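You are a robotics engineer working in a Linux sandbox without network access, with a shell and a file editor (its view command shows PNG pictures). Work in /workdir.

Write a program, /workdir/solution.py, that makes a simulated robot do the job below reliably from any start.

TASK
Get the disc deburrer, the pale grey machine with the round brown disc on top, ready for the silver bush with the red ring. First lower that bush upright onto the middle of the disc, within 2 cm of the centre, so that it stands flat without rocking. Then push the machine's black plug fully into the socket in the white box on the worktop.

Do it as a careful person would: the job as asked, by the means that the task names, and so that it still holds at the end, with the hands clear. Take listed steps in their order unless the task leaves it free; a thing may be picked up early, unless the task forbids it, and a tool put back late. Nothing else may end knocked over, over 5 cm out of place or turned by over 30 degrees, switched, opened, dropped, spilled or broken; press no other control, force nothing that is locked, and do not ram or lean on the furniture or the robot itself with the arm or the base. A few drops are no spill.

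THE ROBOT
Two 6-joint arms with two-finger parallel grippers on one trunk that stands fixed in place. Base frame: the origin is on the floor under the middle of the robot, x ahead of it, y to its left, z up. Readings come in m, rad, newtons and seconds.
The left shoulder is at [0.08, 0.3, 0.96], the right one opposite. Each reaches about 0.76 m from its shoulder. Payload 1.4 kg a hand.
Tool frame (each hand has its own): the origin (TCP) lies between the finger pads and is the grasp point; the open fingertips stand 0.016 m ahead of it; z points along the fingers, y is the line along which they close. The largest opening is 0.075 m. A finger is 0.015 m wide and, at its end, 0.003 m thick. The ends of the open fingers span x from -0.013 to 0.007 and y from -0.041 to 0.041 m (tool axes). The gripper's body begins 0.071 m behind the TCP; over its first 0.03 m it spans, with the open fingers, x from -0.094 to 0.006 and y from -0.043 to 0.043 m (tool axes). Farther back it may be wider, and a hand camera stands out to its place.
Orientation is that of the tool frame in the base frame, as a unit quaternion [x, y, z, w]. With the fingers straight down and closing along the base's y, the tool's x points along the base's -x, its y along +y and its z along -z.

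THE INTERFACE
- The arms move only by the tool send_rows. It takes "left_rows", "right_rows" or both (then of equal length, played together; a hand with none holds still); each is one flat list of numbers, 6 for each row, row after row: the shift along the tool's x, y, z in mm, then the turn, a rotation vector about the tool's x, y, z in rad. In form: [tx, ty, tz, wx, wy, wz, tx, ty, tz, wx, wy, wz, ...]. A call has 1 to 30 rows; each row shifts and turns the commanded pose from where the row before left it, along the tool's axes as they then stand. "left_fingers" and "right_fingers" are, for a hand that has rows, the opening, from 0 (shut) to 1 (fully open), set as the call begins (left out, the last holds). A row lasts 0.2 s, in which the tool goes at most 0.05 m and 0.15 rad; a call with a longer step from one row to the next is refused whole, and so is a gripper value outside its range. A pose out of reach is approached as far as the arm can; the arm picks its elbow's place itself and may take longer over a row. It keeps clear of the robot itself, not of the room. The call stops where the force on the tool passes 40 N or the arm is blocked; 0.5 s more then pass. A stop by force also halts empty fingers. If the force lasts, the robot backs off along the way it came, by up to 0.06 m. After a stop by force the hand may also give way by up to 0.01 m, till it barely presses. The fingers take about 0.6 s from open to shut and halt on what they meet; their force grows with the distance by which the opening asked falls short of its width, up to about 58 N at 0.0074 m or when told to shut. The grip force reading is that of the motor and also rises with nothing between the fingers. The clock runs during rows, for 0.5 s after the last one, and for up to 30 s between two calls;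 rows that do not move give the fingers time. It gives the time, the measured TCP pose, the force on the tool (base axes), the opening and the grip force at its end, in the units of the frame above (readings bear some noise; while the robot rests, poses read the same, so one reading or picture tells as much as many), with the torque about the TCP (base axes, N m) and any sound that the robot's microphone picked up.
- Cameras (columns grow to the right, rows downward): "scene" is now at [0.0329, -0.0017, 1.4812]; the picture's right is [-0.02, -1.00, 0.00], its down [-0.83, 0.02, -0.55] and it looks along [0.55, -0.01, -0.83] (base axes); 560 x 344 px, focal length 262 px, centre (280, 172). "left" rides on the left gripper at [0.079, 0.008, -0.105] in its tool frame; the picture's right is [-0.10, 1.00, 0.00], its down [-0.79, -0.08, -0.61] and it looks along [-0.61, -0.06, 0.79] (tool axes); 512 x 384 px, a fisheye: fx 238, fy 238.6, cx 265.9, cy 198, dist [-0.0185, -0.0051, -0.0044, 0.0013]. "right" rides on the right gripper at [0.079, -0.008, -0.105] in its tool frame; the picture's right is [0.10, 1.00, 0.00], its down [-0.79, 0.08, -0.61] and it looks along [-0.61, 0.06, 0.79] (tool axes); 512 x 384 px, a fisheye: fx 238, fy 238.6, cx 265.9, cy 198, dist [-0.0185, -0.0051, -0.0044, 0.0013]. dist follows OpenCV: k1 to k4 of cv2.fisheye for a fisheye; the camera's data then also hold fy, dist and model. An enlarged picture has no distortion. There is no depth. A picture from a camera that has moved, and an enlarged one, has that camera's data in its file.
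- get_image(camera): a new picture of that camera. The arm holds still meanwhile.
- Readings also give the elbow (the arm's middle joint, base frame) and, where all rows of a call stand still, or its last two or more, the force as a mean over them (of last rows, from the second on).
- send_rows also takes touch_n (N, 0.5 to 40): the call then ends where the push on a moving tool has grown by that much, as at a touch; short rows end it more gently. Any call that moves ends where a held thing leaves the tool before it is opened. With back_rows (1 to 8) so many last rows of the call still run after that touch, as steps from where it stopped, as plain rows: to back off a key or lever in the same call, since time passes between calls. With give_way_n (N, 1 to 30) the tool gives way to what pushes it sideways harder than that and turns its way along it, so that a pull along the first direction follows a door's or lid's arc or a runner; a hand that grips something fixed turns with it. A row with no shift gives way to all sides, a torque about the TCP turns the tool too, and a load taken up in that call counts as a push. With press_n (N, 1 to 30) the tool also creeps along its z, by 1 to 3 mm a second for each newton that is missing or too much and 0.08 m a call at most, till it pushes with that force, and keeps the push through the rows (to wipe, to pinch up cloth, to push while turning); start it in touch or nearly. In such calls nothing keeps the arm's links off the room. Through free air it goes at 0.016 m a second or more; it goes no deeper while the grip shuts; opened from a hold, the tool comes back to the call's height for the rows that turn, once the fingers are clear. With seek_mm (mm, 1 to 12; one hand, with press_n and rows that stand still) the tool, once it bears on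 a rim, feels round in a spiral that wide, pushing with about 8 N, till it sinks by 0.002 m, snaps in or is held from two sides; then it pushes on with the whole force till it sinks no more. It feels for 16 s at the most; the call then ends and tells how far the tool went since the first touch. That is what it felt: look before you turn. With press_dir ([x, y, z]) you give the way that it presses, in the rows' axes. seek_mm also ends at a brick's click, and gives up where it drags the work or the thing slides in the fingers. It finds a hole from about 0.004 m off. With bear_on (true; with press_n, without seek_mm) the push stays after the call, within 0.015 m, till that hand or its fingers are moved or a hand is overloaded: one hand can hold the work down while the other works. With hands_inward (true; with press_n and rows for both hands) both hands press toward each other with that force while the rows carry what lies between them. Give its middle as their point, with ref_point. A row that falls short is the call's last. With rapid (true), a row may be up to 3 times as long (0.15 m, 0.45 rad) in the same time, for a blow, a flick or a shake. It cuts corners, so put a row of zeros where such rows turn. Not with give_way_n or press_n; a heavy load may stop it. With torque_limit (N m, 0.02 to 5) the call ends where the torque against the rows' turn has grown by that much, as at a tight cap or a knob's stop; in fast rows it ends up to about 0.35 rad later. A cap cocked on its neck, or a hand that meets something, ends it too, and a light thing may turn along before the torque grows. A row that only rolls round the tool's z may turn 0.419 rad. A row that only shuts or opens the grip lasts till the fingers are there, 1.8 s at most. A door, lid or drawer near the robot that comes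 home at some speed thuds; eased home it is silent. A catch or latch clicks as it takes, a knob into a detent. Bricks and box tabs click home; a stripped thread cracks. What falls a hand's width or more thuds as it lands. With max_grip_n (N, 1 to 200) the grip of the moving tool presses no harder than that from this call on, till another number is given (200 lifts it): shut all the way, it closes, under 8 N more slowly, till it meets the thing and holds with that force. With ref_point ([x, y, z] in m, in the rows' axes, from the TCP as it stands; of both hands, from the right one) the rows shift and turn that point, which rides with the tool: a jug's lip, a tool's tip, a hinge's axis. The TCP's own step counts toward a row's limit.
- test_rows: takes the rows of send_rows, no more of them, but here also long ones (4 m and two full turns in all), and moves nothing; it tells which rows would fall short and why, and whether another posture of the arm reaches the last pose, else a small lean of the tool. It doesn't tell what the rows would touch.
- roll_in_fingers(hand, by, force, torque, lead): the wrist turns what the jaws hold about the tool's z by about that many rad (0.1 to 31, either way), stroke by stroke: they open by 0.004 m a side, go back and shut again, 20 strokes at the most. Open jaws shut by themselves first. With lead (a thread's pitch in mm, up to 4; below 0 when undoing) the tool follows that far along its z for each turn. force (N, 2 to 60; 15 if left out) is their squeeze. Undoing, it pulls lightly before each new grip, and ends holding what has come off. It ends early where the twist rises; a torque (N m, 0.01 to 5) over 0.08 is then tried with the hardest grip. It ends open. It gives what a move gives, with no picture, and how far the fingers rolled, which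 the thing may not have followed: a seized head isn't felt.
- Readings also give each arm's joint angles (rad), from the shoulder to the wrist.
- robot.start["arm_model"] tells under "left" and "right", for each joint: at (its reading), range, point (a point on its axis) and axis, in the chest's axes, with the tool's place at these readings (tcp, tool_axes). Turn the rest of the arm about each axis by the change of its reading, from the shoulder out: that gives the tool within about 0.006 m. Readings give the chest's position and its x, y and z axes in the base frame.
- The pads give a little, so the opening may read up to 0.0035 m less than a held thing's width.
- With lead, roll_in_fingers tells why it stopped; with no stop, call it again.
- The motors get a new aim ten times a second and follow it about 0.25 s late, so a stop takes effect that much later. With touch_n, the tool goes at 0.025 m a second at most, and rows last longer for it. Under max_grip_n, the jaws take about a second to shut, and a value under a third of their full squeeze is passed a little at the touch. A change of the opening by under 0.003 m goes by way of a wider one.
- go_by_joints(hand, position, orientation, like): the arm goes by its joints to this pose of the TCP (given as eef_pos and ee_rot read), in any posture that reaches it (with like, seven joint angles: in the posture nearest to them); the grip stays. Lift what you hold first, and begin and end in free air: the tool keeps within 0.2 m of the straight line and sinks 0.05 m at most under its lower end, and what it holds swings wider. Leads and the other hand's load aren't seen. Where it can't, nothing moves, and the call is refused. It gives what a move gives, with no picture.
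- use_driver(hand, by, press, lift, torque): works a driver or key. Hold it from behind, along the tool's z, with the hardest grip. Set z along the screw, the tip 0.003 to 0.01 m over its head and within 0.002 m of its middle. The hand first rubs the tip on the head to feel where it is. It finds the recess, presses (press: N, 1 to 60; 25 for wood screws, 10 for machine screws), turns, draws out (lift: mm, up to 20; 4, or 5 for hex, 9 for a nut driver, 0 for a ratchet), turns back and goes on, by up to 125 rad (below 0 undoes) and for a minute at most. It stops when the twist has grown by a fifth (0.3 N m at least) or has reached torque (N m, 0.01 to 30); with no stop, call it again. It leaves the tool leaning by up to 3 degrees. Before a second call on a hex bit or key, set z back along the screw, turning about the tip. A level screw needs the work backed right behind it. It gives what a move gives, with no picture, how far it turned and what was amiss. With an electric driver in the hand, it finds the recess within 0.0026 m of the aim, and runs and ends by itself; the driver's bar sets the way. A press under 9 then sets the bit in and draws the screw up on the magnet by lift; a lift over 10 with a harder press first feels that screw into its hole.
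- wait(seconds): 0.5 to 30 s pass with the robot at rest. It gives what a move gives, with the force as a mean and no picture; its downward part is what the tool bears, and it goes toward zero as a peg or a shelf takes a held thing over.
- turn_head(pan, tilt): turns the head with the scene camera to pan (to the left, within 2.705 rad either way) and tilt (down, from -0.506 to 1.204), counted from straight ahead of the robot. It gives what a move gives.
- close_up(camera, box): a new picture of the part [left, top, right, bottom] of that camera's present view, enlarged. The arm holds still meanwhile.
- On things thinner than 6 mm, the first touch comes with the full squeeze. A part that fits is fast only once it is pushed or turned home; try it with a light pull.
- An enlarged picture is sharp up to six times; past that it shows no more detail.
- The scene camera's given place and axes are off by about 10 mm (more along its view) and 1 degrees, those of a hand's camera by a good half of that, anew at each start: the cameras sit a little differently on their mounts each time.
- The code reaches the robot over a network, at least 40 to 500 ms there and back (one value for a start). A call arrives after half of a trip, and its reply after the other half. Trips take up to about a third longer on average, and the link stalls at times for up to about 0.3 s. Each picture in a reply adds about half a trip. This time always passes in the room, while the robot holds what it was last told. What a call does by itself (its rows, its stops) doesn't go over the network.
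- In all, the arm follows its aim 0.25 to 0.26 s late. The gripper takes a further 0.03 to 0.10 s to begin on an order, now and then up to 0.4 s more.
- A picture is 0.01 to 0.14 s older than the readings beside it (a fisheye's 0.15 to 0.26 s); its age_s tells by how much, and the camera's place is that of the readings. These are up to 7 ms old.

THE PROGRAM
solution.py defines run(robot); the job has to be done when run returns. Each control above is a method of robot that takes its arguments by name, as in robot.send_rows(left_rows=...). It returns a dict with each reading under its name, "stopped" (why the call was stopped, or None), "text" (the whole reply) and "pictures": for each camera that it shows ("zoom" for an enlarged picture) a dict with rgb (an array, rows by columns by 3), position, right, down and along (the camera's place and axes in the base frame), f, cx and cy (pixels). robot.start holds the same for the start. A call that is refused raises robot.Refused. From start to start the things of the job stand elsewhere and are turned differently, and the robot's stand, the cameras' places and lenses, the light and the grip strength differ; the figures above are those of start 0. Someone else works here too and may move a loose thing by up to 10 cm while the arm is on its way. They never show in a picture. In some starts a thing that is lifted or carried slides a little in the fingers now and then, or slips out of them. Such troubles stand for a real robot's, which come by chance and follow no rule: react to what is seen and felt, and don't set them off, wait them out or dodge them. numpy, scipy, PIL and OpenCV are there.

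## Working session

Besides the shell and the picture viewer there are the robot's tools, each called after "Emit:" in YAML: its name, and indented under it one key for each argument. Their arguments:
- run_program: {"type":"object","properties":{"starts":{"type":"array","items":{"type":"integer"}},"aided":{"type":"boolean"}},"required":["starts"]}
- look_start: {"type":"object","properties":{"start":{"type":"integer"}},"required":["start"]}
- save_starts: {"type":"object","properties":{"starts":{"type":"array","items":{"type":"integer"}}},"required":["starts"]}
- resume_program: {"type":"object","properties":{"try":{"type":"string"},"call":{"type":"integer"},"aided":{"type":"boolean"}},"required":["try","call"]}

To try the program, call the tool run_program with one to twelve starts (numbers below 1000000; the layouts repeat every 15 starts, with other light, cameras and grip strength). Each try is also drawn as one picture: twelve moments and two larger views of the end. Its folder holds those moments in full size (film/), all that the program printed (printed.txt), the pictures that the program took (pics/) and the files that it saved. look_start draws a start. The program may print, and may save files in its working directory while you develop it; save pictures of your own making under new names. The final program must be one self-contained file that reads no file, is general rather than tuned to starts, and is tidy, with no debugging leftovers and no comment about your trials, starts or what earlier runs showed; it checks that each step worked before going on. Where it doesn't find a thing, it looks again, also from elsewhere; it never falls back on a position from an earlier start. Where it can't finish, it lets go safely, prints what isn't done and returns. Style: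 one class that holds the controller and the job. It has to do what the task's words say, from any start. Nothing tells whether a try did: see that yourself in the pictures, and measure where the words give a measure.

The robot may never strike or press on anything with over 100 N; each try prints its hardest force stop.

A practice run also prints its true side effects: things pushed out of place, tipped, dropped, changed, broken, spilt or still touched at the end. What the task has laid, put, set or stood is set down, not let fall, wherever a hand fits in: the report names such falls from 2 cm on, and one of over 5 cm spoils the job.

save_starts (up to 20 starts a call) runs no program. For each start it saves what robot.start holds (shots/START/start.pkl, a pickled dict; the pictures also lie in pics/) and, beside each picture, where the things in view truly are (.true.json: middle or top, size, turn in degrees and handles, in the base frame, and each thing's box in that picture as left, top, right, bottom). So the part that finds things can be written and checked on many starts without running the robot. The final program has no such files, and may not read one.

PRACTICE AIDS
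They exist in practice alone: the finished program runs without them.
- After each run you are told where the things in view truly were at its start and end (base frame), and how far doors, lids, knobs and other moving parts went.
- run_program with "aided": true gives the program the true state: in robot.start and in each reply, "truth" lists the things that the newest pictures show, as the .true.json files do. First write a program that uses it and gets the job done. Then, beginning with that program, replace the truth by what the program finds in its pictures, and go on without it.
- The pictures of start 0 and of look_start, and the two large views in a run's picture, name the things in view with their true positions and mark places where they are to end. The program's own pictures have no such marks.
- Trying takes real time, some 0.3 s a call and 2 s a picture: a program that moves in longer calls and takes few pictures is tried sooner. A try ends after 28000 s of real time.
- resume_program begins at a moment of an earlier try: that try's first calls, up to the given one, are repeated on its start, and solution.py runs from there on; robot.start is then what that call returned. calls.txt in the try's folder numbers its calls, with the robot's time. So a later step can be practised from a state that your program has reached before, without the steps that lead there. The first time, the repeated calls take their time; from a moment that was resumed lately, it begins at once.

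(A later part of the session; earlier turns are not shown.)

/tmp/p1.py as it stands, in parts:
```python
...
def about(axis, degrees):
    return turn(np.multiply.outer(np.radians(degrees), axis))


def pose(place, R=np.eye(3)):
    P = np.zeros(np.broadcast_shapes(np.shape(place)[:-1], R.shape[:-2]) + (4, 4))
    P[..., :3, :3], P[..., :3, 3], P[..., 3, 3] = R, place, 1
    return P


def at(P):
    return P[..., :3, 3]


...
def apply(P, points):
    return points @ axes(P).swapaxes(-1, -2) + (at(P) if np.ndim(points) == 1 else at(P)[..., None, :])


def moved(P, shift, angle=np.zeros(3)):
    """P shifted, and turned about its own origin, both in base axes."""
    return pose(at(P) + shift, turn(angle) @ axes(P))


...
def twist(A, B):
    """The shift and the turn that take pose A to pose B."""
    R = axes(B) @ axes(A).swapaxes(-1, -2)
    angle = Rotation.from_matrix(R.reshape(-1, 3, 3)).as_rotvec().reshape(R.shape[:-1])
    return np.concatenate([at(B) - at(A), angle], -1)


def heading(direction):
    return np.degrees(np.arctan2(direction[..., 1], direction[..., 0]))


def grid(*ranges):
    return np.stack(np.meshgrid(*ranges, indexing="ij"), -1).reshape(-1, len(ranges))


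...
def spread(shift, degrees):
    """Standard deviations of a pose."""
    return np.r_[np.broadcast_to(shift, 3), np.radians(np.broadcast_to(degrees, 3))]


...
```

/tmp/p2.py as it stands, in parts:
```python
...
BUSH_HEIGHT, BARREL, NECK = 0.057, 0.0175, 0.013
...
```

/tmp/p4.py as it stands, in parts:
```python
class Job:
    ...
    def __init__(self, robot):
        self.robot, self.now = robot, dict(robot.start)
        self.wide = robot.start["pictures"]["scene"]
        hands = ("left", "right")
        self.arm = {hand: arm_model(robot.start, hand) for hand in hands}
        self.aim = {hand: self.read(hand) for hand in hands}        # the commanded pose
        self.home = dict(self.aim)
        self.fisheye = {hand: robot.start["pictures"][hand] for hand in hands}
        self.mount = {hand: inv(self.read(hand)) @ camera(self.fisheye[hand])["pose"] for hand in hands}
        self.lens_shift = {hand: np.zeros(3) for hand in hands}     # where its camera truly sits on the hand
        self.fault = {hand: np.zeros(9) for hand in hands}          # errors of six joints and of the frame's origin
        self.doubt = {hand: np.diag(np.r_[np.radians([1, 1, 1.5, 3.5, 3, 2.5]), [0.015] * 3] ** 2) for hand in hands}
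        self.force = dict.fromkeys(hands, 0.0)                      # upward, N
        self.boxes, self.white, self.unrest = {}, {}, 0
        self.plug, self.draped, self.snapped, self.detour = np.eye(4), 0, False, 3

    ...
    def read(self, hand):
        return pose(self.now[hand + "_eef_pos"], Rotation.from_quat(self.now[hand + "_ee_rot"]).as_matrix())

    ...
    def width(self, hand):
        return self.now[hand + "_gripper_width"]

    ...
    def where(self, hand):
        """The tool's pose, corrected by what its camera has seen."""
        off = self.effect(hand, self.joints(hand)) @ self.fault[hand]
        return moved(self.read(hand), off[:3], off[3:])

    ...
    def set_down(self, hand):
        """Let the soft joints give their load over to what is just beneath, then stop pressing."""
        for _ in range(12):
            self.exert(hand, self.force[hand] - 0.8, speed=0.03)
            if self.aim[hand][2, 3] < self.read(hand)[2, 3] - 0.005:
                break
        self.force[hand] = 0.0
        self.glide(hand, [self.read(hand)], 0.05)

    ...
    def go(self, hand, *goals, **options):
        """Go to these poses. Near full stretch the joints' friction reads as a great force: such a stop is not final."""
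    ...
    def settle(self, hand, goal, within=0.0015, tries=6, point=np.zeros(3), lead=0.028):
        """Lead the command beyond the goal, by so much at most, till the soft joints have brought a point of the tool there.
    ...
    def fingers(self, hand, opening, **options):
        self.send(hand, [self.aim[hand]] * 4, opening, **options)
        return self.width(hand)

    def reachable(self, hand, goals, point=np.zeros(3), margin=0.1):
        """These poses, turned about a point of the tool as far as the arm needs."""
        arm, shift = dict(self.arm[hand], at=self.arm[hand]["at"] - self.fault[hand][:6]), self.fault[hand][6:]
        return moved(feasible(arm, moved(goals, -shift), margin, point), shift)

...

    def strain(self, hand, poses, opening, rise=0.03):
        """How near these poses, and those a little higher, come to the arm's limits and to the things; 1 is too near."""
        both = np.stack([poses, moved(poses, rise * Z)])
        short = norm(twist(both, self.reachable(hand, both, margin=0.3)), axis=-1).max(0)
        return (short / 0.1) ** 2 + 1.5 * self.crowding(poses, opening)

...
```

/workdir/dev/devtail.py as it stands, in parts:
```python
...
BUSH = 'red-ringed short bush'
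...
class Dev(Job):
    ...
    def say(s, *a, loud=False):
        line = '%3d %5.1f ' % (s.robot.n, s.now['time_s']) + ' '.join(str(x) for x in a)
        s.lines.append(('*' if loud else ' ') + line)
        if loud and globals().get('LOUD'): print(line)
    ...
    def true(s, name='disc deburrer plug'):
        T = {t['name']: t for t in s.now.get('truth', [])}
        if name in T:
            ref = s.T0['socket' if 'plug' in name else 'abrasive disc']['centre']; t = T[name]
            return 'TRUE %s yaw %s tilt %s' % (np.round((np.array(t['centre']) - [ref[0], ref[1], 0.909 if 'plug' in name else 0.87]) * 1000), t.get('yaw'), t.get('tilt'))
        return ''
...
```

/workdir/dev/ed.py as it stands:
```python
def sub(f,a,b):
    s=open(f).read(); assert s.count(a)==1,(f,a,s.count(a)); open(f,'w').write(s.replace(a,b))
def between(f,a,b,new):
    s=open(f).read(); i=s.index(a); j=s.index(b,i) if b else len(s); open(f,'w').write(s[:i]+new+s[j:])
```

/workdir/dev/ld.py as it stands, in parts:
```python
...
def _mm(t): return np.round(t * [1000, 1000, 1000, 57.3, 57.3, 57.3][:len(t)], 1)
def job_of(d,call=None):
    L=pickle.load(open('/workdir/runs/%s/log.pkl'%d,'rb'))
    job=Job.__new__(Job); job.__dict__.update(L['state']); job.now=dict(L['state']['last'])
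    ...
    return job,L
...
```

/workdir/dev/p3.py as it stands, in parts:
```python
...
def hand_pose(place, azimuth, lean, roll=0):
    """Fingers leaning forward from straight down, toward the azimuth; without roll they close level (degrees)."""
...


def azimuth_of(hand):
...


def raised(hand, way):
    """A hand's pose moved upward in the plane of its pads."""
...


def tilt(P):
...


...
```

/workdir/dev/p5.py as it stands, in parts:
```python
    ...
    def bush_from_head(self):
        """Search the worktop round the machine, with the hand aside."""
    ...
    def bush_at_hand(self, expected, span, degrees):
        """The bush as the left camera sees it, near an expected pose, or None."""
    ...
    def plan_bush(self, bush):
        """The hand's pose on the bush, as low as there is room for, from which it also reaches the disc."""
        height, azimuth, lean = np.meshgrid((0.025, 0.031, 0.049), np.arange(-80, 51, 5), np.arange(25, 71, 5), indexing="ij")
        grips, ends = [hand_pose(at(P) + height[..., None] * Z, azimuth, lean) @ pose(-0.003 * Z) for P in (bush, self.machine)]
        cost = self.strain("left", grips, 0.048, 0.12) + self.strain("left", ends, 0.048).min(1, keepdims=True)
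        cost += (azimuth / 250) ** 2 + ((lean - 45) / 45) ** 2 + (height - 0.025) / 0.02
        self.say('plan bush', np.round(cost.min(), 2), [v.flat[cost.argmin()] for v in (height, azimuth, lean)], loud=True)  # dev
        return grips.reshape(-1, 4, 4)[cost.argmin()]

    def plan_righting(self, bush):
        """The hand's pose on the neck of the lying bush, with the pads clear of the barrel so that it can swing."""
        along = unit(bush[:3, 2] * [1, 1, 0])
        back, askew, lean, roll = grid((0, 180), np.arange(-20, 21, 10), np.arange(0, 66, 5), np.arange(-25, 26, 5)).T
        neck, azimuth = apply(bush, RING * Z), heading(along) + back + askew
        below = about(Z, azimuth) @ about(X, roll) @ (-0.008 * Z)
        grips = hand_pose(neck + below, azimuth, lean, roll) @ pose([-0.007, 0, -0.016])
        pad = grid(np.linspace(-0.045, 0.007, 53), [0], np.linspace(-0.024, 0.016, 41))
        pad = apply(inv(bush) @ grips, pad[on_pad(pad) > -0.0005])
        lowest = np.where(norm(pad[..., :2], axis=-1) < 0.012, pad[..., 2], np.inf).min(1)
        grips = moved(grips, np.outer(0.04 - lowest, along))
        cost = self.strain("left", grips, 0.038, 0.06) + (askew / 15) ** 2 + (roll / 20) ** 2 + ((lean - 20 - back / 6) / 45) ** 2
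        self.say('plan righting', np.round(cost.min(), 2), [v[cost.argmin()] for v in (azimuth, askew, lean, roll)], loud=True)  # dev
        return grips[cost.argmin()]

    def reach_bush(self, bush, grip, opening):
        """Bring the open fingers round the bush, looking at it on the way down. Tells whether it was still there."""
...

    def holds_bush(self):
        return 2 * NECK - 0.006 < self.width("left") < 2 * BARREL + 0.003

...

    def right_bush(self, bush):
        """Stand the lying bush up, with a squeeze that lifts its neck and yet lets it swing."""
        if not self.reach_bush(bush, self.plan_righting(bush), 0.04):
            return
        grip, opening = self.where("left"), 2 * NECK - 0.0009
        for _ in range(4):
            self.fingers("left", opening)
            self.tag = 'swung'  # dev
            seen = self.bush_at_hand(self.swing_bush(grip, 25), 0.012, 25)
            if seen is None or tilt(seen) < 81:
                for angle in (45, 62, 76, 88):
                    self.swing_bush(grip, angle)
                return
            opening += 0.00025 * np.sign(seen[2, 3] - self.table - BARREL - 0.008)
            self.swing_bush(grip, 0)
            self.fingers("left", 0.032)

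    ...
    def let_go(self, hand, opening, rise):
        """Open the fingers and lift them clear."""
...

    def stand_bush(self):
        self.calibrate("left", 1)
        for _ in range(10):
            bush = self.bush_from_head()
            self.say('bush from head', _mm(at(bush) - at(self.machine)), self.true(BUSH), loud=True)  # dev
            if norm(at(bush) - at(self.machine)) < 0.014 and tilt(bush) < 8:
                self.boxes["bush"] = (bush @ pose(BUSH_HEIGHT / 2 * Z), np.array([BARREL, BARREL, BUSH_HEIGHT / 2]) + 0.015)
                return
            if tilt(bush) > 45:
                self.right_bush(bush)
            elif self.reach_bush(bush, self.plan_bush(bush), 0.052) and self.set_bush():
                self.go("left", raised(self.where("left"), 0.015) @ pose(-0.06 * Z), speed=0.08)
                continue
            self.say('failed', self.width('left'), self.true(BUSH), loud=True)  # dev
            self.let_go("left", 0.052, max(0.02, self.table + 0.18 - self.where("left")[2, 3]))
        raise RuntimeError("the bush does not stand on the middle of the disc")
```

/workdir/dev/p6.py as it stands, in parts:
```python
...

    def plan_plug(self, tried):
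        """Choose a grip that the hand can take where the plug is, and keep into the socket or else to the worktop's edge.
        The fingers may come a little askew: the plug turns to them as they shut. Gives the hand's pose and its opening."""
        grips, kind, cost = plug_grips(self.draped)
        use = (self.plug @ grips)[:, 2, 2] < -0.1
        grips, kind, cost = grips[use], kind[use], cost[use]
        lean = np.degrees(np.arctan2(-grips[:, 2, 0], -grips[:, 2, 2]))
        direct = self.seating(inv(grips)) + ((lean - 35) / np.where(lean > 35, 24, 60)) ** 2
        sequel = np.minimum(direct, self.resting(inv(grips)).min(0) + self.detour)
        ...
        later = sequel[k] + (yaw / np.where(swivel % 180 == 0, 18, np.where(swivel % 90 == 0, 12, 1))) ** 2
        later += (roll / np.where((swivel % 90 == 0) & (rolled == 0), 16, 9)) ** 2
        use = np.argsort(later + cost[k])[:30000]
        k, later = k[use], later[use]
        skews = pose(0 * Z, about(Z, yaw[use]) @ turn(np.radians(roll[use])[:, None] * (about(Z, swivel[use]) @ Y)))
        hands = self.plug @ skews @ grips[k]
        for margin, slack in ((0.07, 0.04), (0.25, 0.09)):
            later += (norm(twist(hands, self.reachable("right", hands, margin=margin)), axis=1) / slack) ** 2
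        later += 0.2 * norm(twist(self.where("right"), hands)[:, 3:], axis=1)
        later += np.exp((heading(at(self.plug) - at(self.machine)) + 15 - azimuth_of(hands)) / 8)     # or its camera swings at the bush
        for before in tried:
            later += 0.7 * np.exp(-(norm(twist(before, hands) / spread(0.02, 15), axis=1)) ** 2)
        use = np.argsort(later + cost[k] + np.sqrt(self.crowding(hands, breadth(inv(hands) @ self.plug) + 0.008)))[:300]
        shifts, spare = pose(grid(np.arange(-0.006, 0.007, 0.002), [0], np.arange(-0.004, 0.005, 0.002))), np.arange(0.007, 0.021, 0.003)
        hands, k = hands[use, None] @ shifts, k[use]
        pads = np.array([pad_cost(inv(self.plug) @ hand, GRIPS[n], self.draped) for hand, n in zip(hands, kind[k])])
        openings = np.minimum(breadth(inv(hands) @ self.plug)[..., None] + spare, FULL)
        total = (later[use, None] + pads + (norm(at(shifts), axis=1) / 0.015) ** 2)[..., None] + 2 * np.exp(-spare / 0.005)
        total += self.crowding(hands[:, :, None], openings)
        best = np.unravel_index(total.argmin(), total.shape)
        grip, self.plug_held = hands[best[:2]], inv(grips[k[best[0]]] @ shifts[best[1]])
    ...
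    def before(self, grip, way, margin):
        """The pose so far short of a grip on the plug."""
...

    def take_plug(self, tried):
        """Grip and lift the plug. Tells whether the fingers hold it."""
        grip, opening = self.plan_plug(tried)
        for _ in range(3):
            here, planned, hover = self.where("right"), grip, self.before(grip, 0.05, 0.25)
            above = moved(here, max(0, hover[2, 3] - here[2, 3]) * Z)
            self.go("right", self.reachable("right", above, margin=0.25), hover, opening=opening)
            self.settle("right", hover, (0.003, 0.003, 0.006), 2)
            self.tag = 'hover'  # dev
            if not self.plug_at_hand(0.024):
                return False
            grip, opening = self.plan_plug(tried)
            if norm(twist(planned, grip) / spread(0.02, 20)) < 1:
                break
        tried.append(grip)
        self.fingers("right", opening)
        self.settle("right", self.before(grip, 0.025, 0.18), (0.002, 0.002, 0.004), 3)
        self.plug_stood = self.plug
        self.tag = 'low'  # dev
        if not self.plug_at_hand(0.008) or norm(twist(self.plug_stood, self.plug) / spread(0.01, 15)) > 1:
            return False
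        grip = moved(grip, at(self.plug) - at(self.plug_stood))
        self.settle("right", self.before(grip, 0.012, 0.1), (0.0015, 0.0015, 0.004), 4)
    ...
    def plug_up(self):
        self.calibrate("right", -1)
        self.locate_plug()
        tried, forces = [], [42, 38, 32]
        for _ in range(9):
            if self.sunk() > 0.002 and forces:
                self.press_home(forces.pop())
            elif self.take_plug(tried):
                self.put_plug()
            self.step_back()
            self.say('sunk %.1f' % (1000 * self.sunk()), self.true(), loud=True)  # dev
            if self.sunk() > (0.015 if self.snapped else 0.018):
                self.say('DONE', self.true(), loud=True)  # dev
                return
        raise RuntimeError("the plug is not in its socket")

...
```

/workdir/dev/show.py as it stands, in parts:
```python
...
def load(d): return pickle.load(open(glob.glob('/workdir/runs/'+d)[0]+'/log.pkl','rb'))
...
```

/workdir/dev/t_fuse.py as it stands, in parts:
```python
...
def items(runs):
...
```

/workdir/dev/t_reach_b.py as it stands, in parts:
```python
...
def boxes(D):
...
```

```bash
cd /workdir/dev; cat t_plan.py ld.py t_bush.py
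```

```text
exec(open('/workdir/dev/show.py').read().split("if __name__")[0])
exec(open('/workdir/dev/p4.py').read()+open('/workdir/dev/p5.py').read()+open('/workdir/dev/p6.py').read())
def _mm(t): return np.round(t * [1000, 1000, 1000, 57.3, 57.3, 57.3][:len(t)], 1)
Job.tell=lambda *a: None
Job.say=lambda s,*a,**k: print(s.name,*a,flush=True)
lay=[(75,30,-91),(73,-13,-99),(109,7,-55),(94,12,-65),(89,9,-1),(81,-19,141),(95,7,64),(72,-16,-78),(85,-5,137),(103,2,-117),(92,-35,24),(109,26,122),(114,11,6),(106,-4,-87),(87,-32,193)]
def layout(k):
    name=k; hang=k[-1]=='h'; k=int(k.rstrip('h'))
    d={1:'028_start5',5:'028_start5',13:'024_start13',8:'028_start8',10:'033_start10',14:'028_start8',9:'028_start9'}.get(k,'028_start11')
    job=Job.__new__(Job); job.__dict__.update(load(d)["state"]); job.now=job.last; x,y,e=lay[k]; job.name='%3s'%name
    job.plug=job.socket@pose([x/1000,y/1000,-0.0078],about(Z,90+e)); job.boxes['bush']=(job.machine@pose(0.029*Z),(0.018,0.018,0.029))
    job.draped={8:-1,14:-1,11:1}.get(k,0); job.edge=-0.0525; job.detour=3
    job.boxes.update(table=(job.socket @ pose([0.3, job.edge + 0.4, -0.089]), (0.4, 0.4, 0.05)),beyond=(job.socket @ pose([0.3, job.edge - 0.4, -0.089]), (0.4, 0.3, 0.05)))
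    if hang: job.plug=job.socket@pose([0.082,-0.061,-0.040],about(Z,180)@about(X,-25))@pose(0.0103*Z); job.draped=0; job.detour=10
    return job,e
def one(k):
    job,e=layout(k); t=time.time(); job.plan_plug([]); return time.time()-t
if __name__=='__main__':
    from multiprocessing import Pool
    with Pool(2) as p: print('time %.1f'%max(p.map(one,sys.argv[1:] or [str(k) for k in range(15)]+['5h','11h','14h'],1)))
import sys,pickle,time,os
exec(''.join(open('/workdir/dev/p%d.py'%k).read() for k in range(1,7)))
np.set_printoptions(precision=1,suppress=True,linewidth=170)
def _mm(t): return np.round(t * [1000, 1000, 1000, 57.3, 57.3, 57.3][:len(t)], 1)
def job_of(d,call=None):
    L=pickle.load(open('/workdir/runs/%s/log.pkl'%d,'rb'))
    job=Job.__new__(Job); job.__dict__.update(L['state']); job.now=dict(L['state']['last'])
    if call is not None: job.__dict__.update(L['state']['shots'][call])
    job.say=lambda *a,**k:print(*a); job.tell=lambda *a,**k:None; job.true=lambda *a:''
    return job,L
def cam_of(L,e):
    P=e['cam']['pose']
    cam=camera(dict(rgb=L['pics'][e['pic']],position=at(P),right=P[:3,0],down=P[:3,1],along=P[:3,2],f=e['cam']['f'],cx=e['cam']['centre'][0],cy=e['cam']['centre'][1]))
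    cam['screens']=e['cam']['screens']; cam['doubt']=e['cam'].get('doubt',cam['doubt'])
    w=e.get('white',{}).get('scene' if P[2,3]>1.3 else 'right')
    if w is not None: cam['dull']=dullness(cam,w)
    return cam
exec(open('/workdir/dev/ld.py').read())
import glob
for d in sys.argv[1:]:
    job,L=job_of(d); s=''
    for e in L['log']:
        if e['fn']!='find_bush' or e['cam']['pose'][2,3]>1.3 or e['args'][0] is None and e['out']['pose'] is None and 0: continue
        cam=cam_of(L,e); T={t['name']:t for t in e['truth']}; t=T['red-ringed short bush']
        P=e['out']['pose']
        if P is None or e['out']['score']<0.45:
            P=[x for x in L['log'] if x['fn']=='find_bush' and x['t']<e['t'] and x['out']['score']>0.58][-1]['out']['pose']
        offsets=np.linspace(-.014,.014,13); middle=pose(BUSH_HEIGHT/2*Z)
        poses=moved(P@middle,grid(offsets,offsets,offsets)[:,None]+0.002,np.outer(np.radians(np.linspace(-3,3,7)),cam['pose'][:3,0]))
        f=find_bush(cam,poses.reshape(-1,4,4)@inv(middle),spread(0.006,3))
        s+=' %.2f>%.2f(%s)'%(e['out']['score'],f['score'],'%.0f'%(1000*norm(twist(P,f['pose'])[:3])) if f['score'] else '-')
    print(d,s)
```

```bash
cd /workdir; ls runs/074_start40 runs/074_start40/film; ls runs/074_start40/pics | head -40; sed -n 10,32p runs/074_start32/lines.txt | cut -c1-150
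```

```text
runs/074_start40:
calls.txt
film
film.png
lines.txt
log.pkl
pics
printed.txt
solution.py

runs/074_start40/film:
00_0s.png
01_19s.png
02_38s.png
03_63s.png
04_86s.png
05_107s.png
06_141s.png
07_171s.png
08_230s.png
09_292s.png
10_345s.png
11_433s.png
000_left.json
000_left.png
000_right.json
000_right.png
000_scene.json
000_scene.png
002_scene.json
002_scene.png
003_zoom.json
003_zoom.png
004_zoom.json
004_zoom.png
005_zoom.json
005_zoom.png
010_zoom.json
010_zoom.png
014_zoom.json
014_zoom.png
015_zoom.json
015_zoom.png
022_zoom.json
022_zoom.png
027_zoom.json
027_zoom.png
041_zoom.json
041_zoom.png
042_zoom.json
042_zoom.png
048_zoom.json
048_zoom.png
057_zoom.json
057_zoom.png
076_zoom.json
076_zoom.png
077_zoom.json
077_zoom.png
089_zoom.json
089_zoom.png
097_zoom.json
097_zoom.png
  25  49.2 settle left False 0 [ 3.1 -5.7 32.3 -0.6 -1.  -0.2] lead [-14.3  18.  -66.1   7.5   6.9   3.5]
  26  53.2 settle left False 1 [ 4.1 -6.  40.8 -2.9 -2.3 -1.7] lead [-18.2  23.9 -95.9  10.4   9.2   5.1]
* 27  55.5 bush width 0.0 TRUE [-50. 119.  29.] yaw -132.0 tilt 0
* 27  55.5 failed 0.0 TRUE [-50. 119.  29.] yaw -132.0 tilt 0
* 28  57.4 SEND left False stopped in row 2 (left hand): the force on the tool passed its limit at 40 N (the rea []
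  32  65.9 bearings left True 0.83 1.00 [ 0.7 -1.2 -0.5 -0.1  0.1 -0.6]
* 33  65.9 bush from head [-37.8 136.6 -98.2] TRUE [-41. 135.  29.] yaw -126.0 tilt 0
* 33  65.9 plan bush 0.34 [np.float64(0.025), np.int64(-20), np.int64(55)]
  36  79.5 settle left True 1 [ 0.1 -0.3  0.   0.2  0.   0.3] lead [ 0.7 -0.2 -3.3 -0.7  0.1 -0.2]
  38  81.2 bush 0.70 1.00
  38  81.2 bush shift [-1.3  5.8  2.1] tilt 0.9 TRUE [-41. 135.  29.] yaw -126.0 tilt 0
  39  84.0 settle left True 0 [-0.4 -1.3  1.6  0.5  0.1  0.4] lead [ 0.8  1.6 -2.  -0.2 -0.1 -0.4]
  41  85.7 bush 0.72 1.00
  41  85.7 bush shift [1.5 0.1 0.1] tilt 1.1 TRUE [-41. 135.  29.] yaw -126.0 tilt 0
  42  88.7 settle left True 1 [-0.3 -0.1  4.3  0.2  0.1  0.2] lead [ 1.1  1.6 -2.5 -0.4 -0.3 -0.6]
  44  91.8 settle left True 2 [-0.1  0.5  1.9  0.  -0.  -0.1] lead [ 0.7  1.6 -3.1 -0.3  0.2 -0.2]
* 45  93.8 bush width 34.0 TRUE [-41. 135.  29.] yaw -126.0 tilt 0
  48  99.5 bush 0.84 0.81
* 48  99.5 in hand [-0.9  0.8  1.2  0.6  1.5 -0.1] 0.034 TRUE [-35. 135. 150.] yaw -125.0 tilt 1
  51 108.1 settle left True 2 [-0.9  0.2  3.2  0.1  0.   0.2] lead [ 3.2 -2.   9.2 -1.6 -1.3 -0. ]
  53 109.8 bearings left True 0.80 0.80 [-2.7 -6.8 -2.  -0.7 -0.5  0.5]
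  54 109.8 bush 0.83 0.81
* 54 109.8 in hand [-0.5  0.2 -0.4  0.2  0.5 -0.1] 0.034 TRUE [ -4.  -6. 155.] yaw -125.0 tilt 1
```

View /workdir/runs/074_start40/pics/076_zoom.png

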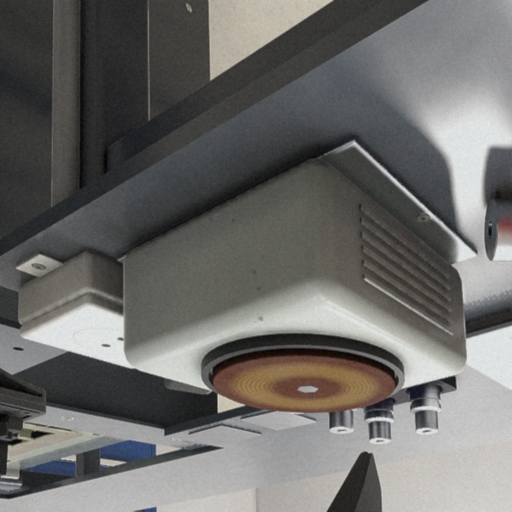

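```bash
cd /workdir; sed -n 1,10p runs/074_start32/lines.txt | cut -c1-150; python3 - <<'EOF'
import pickle,numpy as np
L=pickle.load(open('/workdir/runs/074_start40/log.pkl','rb'))
for t in L['log'][-1]['truth']: print(t)
EOF
```

```text
  12  20.4 bearings left True 0.82 1.00 [ 3.5 14.3  5.3  0.3  2.7 -0.5]
* 13  20.4 bush from head [-35.9 121.9 -98.1] TRUE [-39. 120.  29.] yaw -127.0 tilt 0
* 13  20.4 plan bush 0.56 [np.float64(0.025), np.int64(-50), np.int64(55)]
  16  36.1 settle left True 1 [ 0.1 -0.2  0.3 -0.2  0.3 -0.2] lead [-2.1 -1.  -6.5  0.3  0.4 -0.2]
  18  37.8 bush 0.69 1.00
  18  37.8 bush shift [-1.3  3.9  4.3] tilt 1.3 TRUE [-39. 120.  29.] yaw -127.0 tilt 0
  23  47.5 settle left False 4 [ 2.8 -3.3 15.2 -0.6 -1.  -0.2] lead [-14.3  17.9 -66.1   7.5   6.9   3.5]
  25  49.2 bush 0.70 1.00
  25  49.2 bush shift [-0.3  2.3 -4.2] tilt 0.7 TRUE [-39. 120.  29.] yaw -127.0 tilt 0
  25  49.2 settle left False 0 [ 3.1 -5.7 32.3 -0.6 -1.  -0.2] lead [-14.3  18.  -66.1   7.5   6.9   3.5]
{'name': 'red-ringed short bush', 'centre': [0.588, 0.103, 0.887], 'size': [0.035, 0.035, 0.057], 'yaw': 141.0, 'tilt': 91, 'foot_top_z': [0.867, 0.908]}
{'name': 'abrasive disc', 'centre': [0.547, -0.05, 0.961], 'moves': 'turns', 'axis': [0.0, 0.0, 1.0], 'pivot': [0.547, -0.05, 0.955], 'now': 0.0, 'shut_open': [0.0, 360.0]}
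{'name': 'disc deburrer plug', 'centre': [0.599, -0.232, 0.891], 'size': [0.036, 0.04, 0.043], 'yaw': 114.0, 'tilt': 2, 'foot_top_z': [0.869, 0.914]}
{'name': 'socket', 'centre': [0.507, -0.197, 0.898], 'size': [0.084, 0.084, 0.022], 'yaw': 90.0, 'tilt': 0, 'foot_top_z': [0.887, 0.909]}
{'name': 'reject bin', 'centre': [0.588, 0.215, 0.915], 'size': [0.12, 0.19, 0.09], 'yaw': 90.0, 'tilt': 0, 'foot_top_z': [0.87, 0.96], 'handles': [[0.68, 0.215, 0.915]]}
{'name': 'disc deburrer cord', 'centre': [0.617, -0.189, 0.887], 'corners': [[0.597, -0.153, 0.878], [0.626, -0.22, 0.904], [0.646, -0.208, 0.904], [0.605, -0.138, 0.89]], 'top_z': 0.911}
{'name': 'parts scale', 'centre': [0.82, 0.04, 0.879], 'size': [0.17, 0.22, 0.018], 'yaw': 90.0, 'tilt': 0, 'foot_top_z': [0.87, 0.888]}
{'name': 'lid', 'centre': [0.83, 0.22, 0.933], 'size': [0.091, 0.091, 0.034], 'yaw': 90.0, 'tilt': 0, 'foot_top_z': [0.916, 0.95], 'handles': [[0.83, 0.22, 0.945]]}
{'name': 'sample tin', 'centre': [0.83, 0.22, 0.9], 'size': [0.086, 0.086, 0.06], 'yaw': 90.0, 'tilt': 0, 'foot_top_z': [0.87, 0.93]}
{'name': 'suction head', 'centre': [0.545, -0.58, 0.89], 'size': [0.057, 0.057, 0.06], 'yaw': 90.0, 'tilt': 0, 'foot_top_z': [0.86, 0.92]}
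{'name': 'vent button', 'centre': [0.545, -0.58, 0.922], 'handles': [[0.545, -0.58, 0.925]], 'moves': 'slides', 'axis': [0.0, 0.0, -1.0], 'now': -0.0, 'shut_open': [0.0, 0.003]}
{'name': 'finished part carrier', 'centre': [0.75, -0.16, 0.876], 'size': [0.127, 0.185, 0.013], 'yaw': 90.0, 'tilt': 0, 'foot_top_z': [0.87, 0.883]}
{'name': 'machined bush', 'centre': [0.818, -0.127, 0.902], 'size': [0.035, 0.035, 0.058], 'yaw': 90.0, 'tilt': 0, 'foot_top_z': [0.873, 0.931]}
{'name': 'machined bush', 'centre': [0.75, -0.192, 0.902], 'size': [0.035, 0.035, 0.058], 'yaw': 90.0, 'tilt': 0, 'foot_top_z': [0.873, 0.931]}
{'name': 'machined bush', 'centre': [0.818, -0.192, 0.902], 'size': [0.035, 0.035, 0.058], 'yaw': 90.0, 'tilt': 0, 'foot_top_z': [0.873, 0.931]}
{'name': 'square cover plate', 'centre': [0.826, -0.36, 0.871], 'size': [0.07, 0.07, 0.003], 'yaw': 86.0, 'tilt': 0, 'foot_top_z': [0.87, 0.873]}
```

```bash
cd /workdir/dev; cat > t_right.py <<'EOF'
exec(open('/workdir/dev/ld.py').read())
job,L=job_of('074_start40',57)
print({k:(_mm(at(P)-at(job.machine)),_mm(np.array(h))) for k,(P,h) in job.boxes.items()}, at(job.machine))
res=[]
job.say=lambda *a,**k: res.append(a[1])
def one(p):
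    out=[]
    for h in range(0,360,30):
        b=pose(at(job.machine)+[p[0],p[1],-0.096+BARREL],about(Z,h)@about(Y,90))@pose(-0.025*Z)
        job.plan_righting(b); out.append(res[-1])
    return '%s %s'%(p,' '.join('%5.1f'%min(v,99) for v in out))
from multiprocessing import Pool
with Pool(2) as P:
    for s in P.map(one,[(x,y) for x in (-0.11,-0.08,-0.04,0,0.04) for y in (0.115,0.145,0.17)]): print(s)
EOF
OMP_NUM_THREADS=1 timeout 500 python3 t_right.py
```

```text
{'table': (array([ 263.3,  196.6, -148.1]), array([400., 400.,  50.])), 'beyond': (array([ 260.6, -603.4, -148.1]), array([400., 300.,  50.])), 'socket': (array([ -37.9, -148.9,  -78.6]), array([42. , 42. , 19.5])), 'case': (array([  0. ,  -0. , -53.5]), array([80. , 85. , 42.5])), 'disc': (array([ 0., -0., -5.]), array([60., 60.,  5.])), 'bin': (array([ 45.3, 261. , -53.1]), array([93.8, 59.1, 45. ]))} [ 0.6 -0.1  1. ]
(-0.11, 0.115)   1.0   0.3   0.6   0.1   0.1   0.1   0.1   0.1   0.6   1.0   1.0   1.0
(-0.11, 0.145)   0.1   0.2   0.6   0.1   0.1   0.1   0.1   0.1   0.6   0.3   0.2   0.3
(-0.11, 0.17)   0.3   0.2   0.4   0.1   0.1   0.1   0.1   0.1   0.6   0.2   0.2   0.1
(-0.08, 0.115)   1.4   1.4   0.7   0.3   0.1   0.1   0.1   0.8   7.1   6.9   3.8   8.8
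(-0.08, 0.145)   0.1   0.4   0.6   1.3   0.1   0.1   0.1   0.1   0.8   0.3   0.5   0.4
(-0.08, 0.17)   0.8   0.8   1.0   1.1   0.2   0.1   0.1   0.1   0.6   0.2   0.5   0.3
(-0.04, 0.115)   1.5   1.5   1.6   1.6   0.7   0.2   1.1   8.1  18.1  70.4  51.8   9.1
(-0.04, 0.145)   0.2   0.8   2.2   1.6   2.5   0.2   0.1   1.1   2.1   1.5   0.7   0.7
(-0.04, 0.17)   1.3  11.8  19.4   8.2  11.3   1.5   0.2   0.2   1.0   1.2   0.6   1.8
(0, 0.115)   1.6   2.1   2.9   3.0   0.7   0.4   1.4  21.6  18.0  75.9  62.3  15.6
(0, 0.145)   0.3   1.1   4.5   1.9   2.9   1.8   0.1   1.8   3.1   3.4   2.3   0.7
(0, 0.17)   1.5  15.0  43.4  54.0  11.7  16.2   1.0   0.5   1.5   2.4   1.7   1.8
(0.04, 0.115)   1.6   3.0   3.6   5.4   2.8   0.7   1.4  21.6  17.9  75.9  83.3  21.7
(0.04, 0.145)   0.5   1.8   5.6   2.8   3.8   2.1   0.1   1.9   4.5   4.0  13.7   1.2
(0.04, 0.17)   1.7  19.2  57.3  55.9  12.1  16.9   1.2   0.8   2.3   4.8   9.1   3.0
```

View /workdir/runs/074_start40/pics/003_zoom.png

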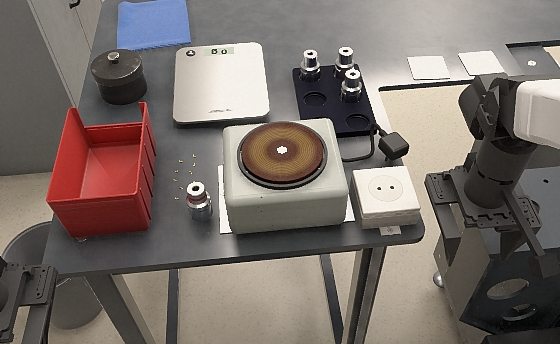

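```bash
cd /workdir/dev; cat > /tmp/e2.py <<'EOF'
exec(open('ed.py').read())
sub('p4.py','''        self.boxes, self.white, self.unrest = {}, {}, 0
''','''        self.boxes, self.white, self.unrest, self.tried = {}, {}, 0, []
''')
sub('p4.py','''    def strain(self, hand, poses, opening, rise=0.03):''','''    def repetition(self, poses):
        """How like these grips are to those tried before."""
        return sum(0.7 * np.exp(-((twist(before, poses) / spread(0.02, 15)) ** 2).sum(-1)) for before in self.tried)

    def strain(self, hand, poses, opening, rise=0.03):''')
sub('p6.py','''        for before in tried:
            later += 0.7 * np.exp(-(norm(twist(before, hands) / spread(0.02, 15), axis=1)) ** 2)
''','')
sub('p6.py','''later += 0.2 * norm(twist(self.where("right"), hands)[:, 3:], axis=1)
''','''later += 0.2 * norm(twist(self.where("right"), hands)[:, 3:], axis=1) + self.repetition(hands)
''')
s=open('p6.py').read()
s=s.replace('plan_plug(self, tried)','plan_plug(self)').replace('plan_plug(tried)','plan_plug()').replace('take_plug(self, tried)','take_plug(self)').replace('take_plug(tried)','take_plug()').replace('        tried.append(grip)','        self.tried.append(grip)').replace('tried, forces = [], [42, 38, 32]','forces = [42, 38, 32]')
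open('p6.py','w').write(s)
sub('p5.py','''        cost += (azimuth / 250) ** 2 + ((lean - 45) / 45) ** 2 + (height - 0.025) / 0.02
''','''        cost += (azimuth / 250) ** 2 + ((lean - 45) / 45) ** 2 + (height - 0.025) / 0.02 + self.repetition(grips)
''')
sub('p5.py','''self.strain("left", grips, 0.048, 0.12) + self.strain("left", ends, 0.048)''','''self.strain("left", grips, 0.054, 0.12) + self.strain("left", ends, 0.054)''')
sub('p5.py','''self.plan_bush(bush), 0.052)''','''self.plan_bush(bush), 0.05)''')
sub('p5.py','''self.let_go("left", 0.052, ''','''self.let_go("left", max(0.05, self.width("left")), ''')
sub('p5.py','''so that it can swing."""''','''so that it can swing, and its cost."""''')
sub('p5.py','''((lean - 20 - back / 6) / 45) ** 2
''','''((lean - 20 - back / 6) / 45) ** 2
        cost += self.repetition(grips)
''')
between('p5.py','''        return grips[cost.argmin()]

    def reach_bush''','''    def holds_bush''','''        return grips[cost.argmin()], cost.min()

    def plan_turning(self, bush):
        """The hand's pose on the barrel of the lying bush, askew as far as need be, its cost and its opening."""
        back, askew, lean, roll = grid((0, 180), np.arange(-42, 43, 6), np.arange(10, 66, 5), np.arange(-20, 21, 10)).T
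        azimuth, opening = heading(bush[:3, 2]) + back + askew, 0.048 + 0.0003 * np.abs(askew)
        grips = hand_pose(apply(bush, 0.018 * Z) - 0.006 * Z, azimuth, lean, roll) @ pose([0, 0, -0.012])
        cost = self.strain("left", grips, opening, 0.06) + (askew / 35) ** 2 + (roll / 20) ** 2 + ((lean - 35) / 45) ** 2
        best = np.argmin(cost + self.repetition(grips))
        self.say('plan turning', np.round(cost[best], 2), [v[best] for v in (azimuth, askew, lean, roll)], loud=True)  # dev
        return grips[best], cost[best], opening[best]

    def reach_bush(self, bush, grip, opening):
        """Bring the open fingers round the bush, looking at it on the way down. Tells whether they got there."""
        self.go("left", self.reachable("left", moved(grip, max(0.07, self.table + 0.16 - grip[2, 3]) * Z)), opening=opening)
        for rise, span in ((0.07, 0.014), (0.03, 0.008)):
            hover = self.reachable("left", raised(grip, rise))
            self.go("left", hover, speed=0.08)
            if self.settle("left", hover, (0.002, 0.002, 0.004), 4) > 0.01:
                break
            self.tag = 'rise %g' % rise  # dev
            seen = self.bush_at_hand(bush, span, 3)
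            if seen is None:
                break
            shift = apply(seen, BUSH_HEIGHT / 2 * Z) - apply(bush, BUSH_HEIGHT / 2 * Z)
            self.say('bush shift', _mm(shift), 'tilt %.1f' % tilt(seen), self.true(BUSH))  # dev
            bush, grip = moved(bush, shift), moved(grip, shift)
            self.settle("left", moved(hover, shift), (0.002, 0.002, 0.008), 3)
        else:
            self.settle("left", self.reachable("left", raised(grip, 0.012)), (0.002, 0.002, 0.005), 3)
            if self.settle("left", self.reachable("left", grip), 0.002) < 0.008:
                self.bush_held = inv(self.where("left")) @ bush
                return True
        self.tried.append(grip)
        return False

''')
between('p5.py','''    def right_bush(self, bush):''','''        grip, opening = self.where("left"), 2 * NECK''','''    def turn_bush(self, bush, grip, opening):
        """Lay the lying bush lengthwise beside the machine, where the hand has room to right it."""
        if self.reach_bush(bush, grip, opening) and self.fingers("left", 0) > 0.02:
            self.say('turning', self.width('left'), self.true(BUSH), loud=True)  # dev
            here = self.where("left")
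            place = apply(self.machine, np.array([-0.03, 0.143, here[2, 3] - self.machine[2, 3]]))
            goals = moved(here, place - at(here), np.outer(np.radians(np.arange(-60, 61, 5)), Z))
            goal = goals[np.argmin(self.strain("left", goals, opening) + (azimuth_of(goals) / 15) ** 2)]
            self.go("left", self.reachable("left", goal), speed=0.05)
            self.settle("left", self.reachable("left", goal), 0.005, 3)
            self.say('turned', self.width('left'), self.true(BUSH), loud=True)  # dev

    def right_bush(self, bush):
        """Stand the lying bush up, with a squeeze that lifts its neck and yet lets it swing."""
        (grip, cost), (other, other_cost, opening) = self.plan_righting(bush), self.plan_turning(bush)
        if cost > other_cost + 1.5:
            return self.turn_bush(bush, other, opening)
        if not self.reach_bush(bush, grip, 0.04):
            return
''')
sub('p5.py','''self.let_go("left", max(0.05, self.width("left")), ''','''self.let_go("left", max(0.05, self.width("left") + 0.012), ''')
sub('p5.py','''        for _ in range(10):
            bush = self.bush_from_head()''','''        for _ in range(12):
            bush = self.bush_from_head()''')
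sub('t_plan.py','job.plan_plug([])','job.tried=[]; job.plan_plug()')
EOF
python3 /tmp/e2.py; bash mk.sh < exp5.py; cat > t_right.py <<'EOF'
exec(open('/workdir/dev/ld.py').read())
job,L=job_of('074_start40',57); job.tried=[]
job.say=lambda *a,**k: None
def one(p):
    out=[]
    for h in range(0,360,30):
        b=pose(at(job.machine)+[p[0],p[1],-0.098+BARREL],about(Z,h)@about(Y,90))@pose(-0.025*Z)
        out.append('%4.1f/%4.1f'%(min(99,job.plan_righting(b)[1]),job.plan_turning(b)[1]))
    return '%s %s'%(p,' '.join(out))
from multiprocessing import Pool
with Pool(2) as P:
    for s in P.map(one,[(x,y) for x in (-0.04,0.04) for y in (0.115,0.145,0.17)]): print(s)
EOF
export OMP_NUM_THREADS=1; timeout 500 python3 t_right.py;  timeout 500 python3 t_plan.py | sort -n | cut -c1-150
```

```text
(-0.04, 0.115)  1.5/ 2.8  1.6/ 9.0  1.7/ 2.8  1.8/ 1.6  0.7/ 1.4  0.2/ 1.8  1.2/ 2.8  8.1/ 4.4 18.1/ 3.0 70.4/ 0.9 51.5/ 0.7  9.1/ 1.0
(-0.04, 0.145)  0.3/ 0.6  0.8/ 1.6  2.2/ 1.8  1.6/ 0.9  2.5/ 0.6  0.2/ 0.7  0.2/ 0.6  1.2/ 1.1  2.3/ 1.8  1.7/ 1.6  0.8/ 1.6  0.6/ 0.8
(-0.04, 0.17)  1.3/ 1.2 11.7/ 0.6 19.3/ 0.9  8.4/ 1.6 11.3/ 2.0  1.5/ 3.2  0.2/ 2.0  0.2/ 1.3  1.1/ 1.4  1.7/ 1.6  0.8/ 2.2  1.9/ 4.8
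(0.04, 0.115)  1.8/ 2.8  3.2/13.4  4.1/ 9.0  5.8/ 9.2  2.8/10.8  0.7/ 2.5  1.5/ 2.8 26.1/ 5.1 17.9/11.9 75.9/ 9.5 82.7/ 3.7 21.5/ 1.9
(0.04, 0.145)  0.5/ 0.6  1.8/ 1.9  5.7/ 6.5  3.0/ 8.7  4.2/ 3.7  2.1/ 1.6  0.2/ 0.7  2.2/ 1.3  4.9/ 5.9  4.4/ 7.0 14.0/ 7.6  1.2/ 2.3
(0.04, 0.17)  1.7/ 2.5 19.1/ 2.6 57.0/ 4.8 55.8/ 6.2 12.0/ 7.4 16.9/ 4.8  1.2/ 2.6  0.9/ 2.5  2.3/ 7.7  5.0/ 5.6 12.4/ 6.7  3.2/15.6
  0 plan e -91 kind (90, 0) lean 30 yaw 0 roll -15 az -2 open 51 slant 0.4 gap -1.4 pads 3.0 seat 0.2 cost 6.44 [-22.9   0.   13.1]
time 7.4
  1 plan e -99 kind (90, 0) lean 45 yaw 0 roll 5 az -9 open 60 slant 0.1 gap 1.9 pads 1.5 seat 4.1 cost 6.50 [-24.4   0.   10.3]
  2 plan e -55 kind (90, 0) lean 40 yaw 0 roll 0 az 34 open 58 slant 0.3 gap 14.2 pads 1.2 seat 0.1 cost 1.57 [-23.2   0.    7.9]
  3 plan e -65 kind (90, 0) lean 35 yaw 0 roll -0 az 24 open 58 slant 0.2 gap 8.3 pads 1.3 seat 0.1 cost 1.78 [-23.    0.    9.9]
  4 plan e -1 kind (0, 0) lean 35 yaw 6 roll -5 az 4 open 54 slant 0.1 gap 7.9 pads 0.4 seat 0.0 cost 1.29 [-0.   3.4  7.1]
  5 plan e 141 kind (228, 0) lean 45 yaw 0 roll 0 az 9 open 72 slant 0.0 gap 18.3 pads 1.8 ledge 4.7 cost 6.63 [ 3.7 -3.3 16.8]
 5h plan e 90 kind (-41, 0) lean 35 yaw -0 roll 10 az 49 open 75 slant 0.3 gap 0.5 pads 1.8 seat 1.4 cost 5.75 [ 3.6  4.1 15.1]
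  6 plan e 64 kind (0, 0) lean 45 yaw -6 roll 0 az 57 open 58 slant 0.0 gap 9.3 pads 0.4 seat 0.2 cost 1.03 [-0.   3.5  6.3]
  7 plan e -78 kind (90, 0) lean 35 yaw -6 roll -5 az 5 open 64 slant 0.1 gap 3.5 pads 1.2 seat 0.1 cost 2.40 [-20.7   0.   10.6]
  8 plan e 137 kind (-48, 0) lean 35 yaw -0 roll 5 az 90 open 68 slant 0.1 gap 2.0 pads 1.1 seat 0.0 cost 2.41 [ 4.   3.6 15.1]
  9 plan e -117 kind (90, 0) lean 25 yaw -6 roll -15 az -33 open 64 slant 0.3 gap 1.6 pads 1.2 seat 0.8 cost 4.36 [-24.3   0.    7.9]
 10 plan e 24 kind (0, 0) lean 35 yaw -0 roll -0 az 25 open 54 slant 0.0 gap 18.6 pads 0.4 seat 0.0 cost 0.63 [-0.   3.4  7.1]
 11 plan e 122 kind (0, -32) lean 25 yaw 0 roll 5 az 121 open 56 slant 0.6 gap 4.6 pads 3.2 seat 1.1 cost 5.79 [ 4.  26.4  6.3]
11h plan e 90 kind (-48, 0) lean 30 yaw -0 roll -0 az 44 open 69 slant 0.3 gap 7.0 pads 1.0 seat 0.1 cost 1.56 [ 3.7  3.3 13.1]
 12 plan e 6 kind (0, 0) lean 40 yaw 0 roll -5 az 5 open 53 slant 0.1 gap 8.0 pads 0.4 seat 0.1 cost 1.14 [-0.  11.2  7.9]
 13 plan e -87 kind (90, 0) lean 40 yaw -0 roll 0 az 3 open 58 slant 0.4 gap 15.2 pads 1.2 seat 3.4 cost 4.86 [-23.4   0.    4. ]
 14 plan e 193 kind (180, 0) lean 25 yaw -6 roll 0 az 8 open 58 slant 0.0 gap 22.5 pads 0.6 ledge 3.9 cost 4.99 [ 0.  12.6  8.8]
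14h plan e 90 kind (0, 0) lean 20 yaw -0 roll 5 az 88 open 56 slant 0.1 gap 11.6 pads 0.4 seat 0.1 cost 0.85 [-0.  12.1  8.9]
```

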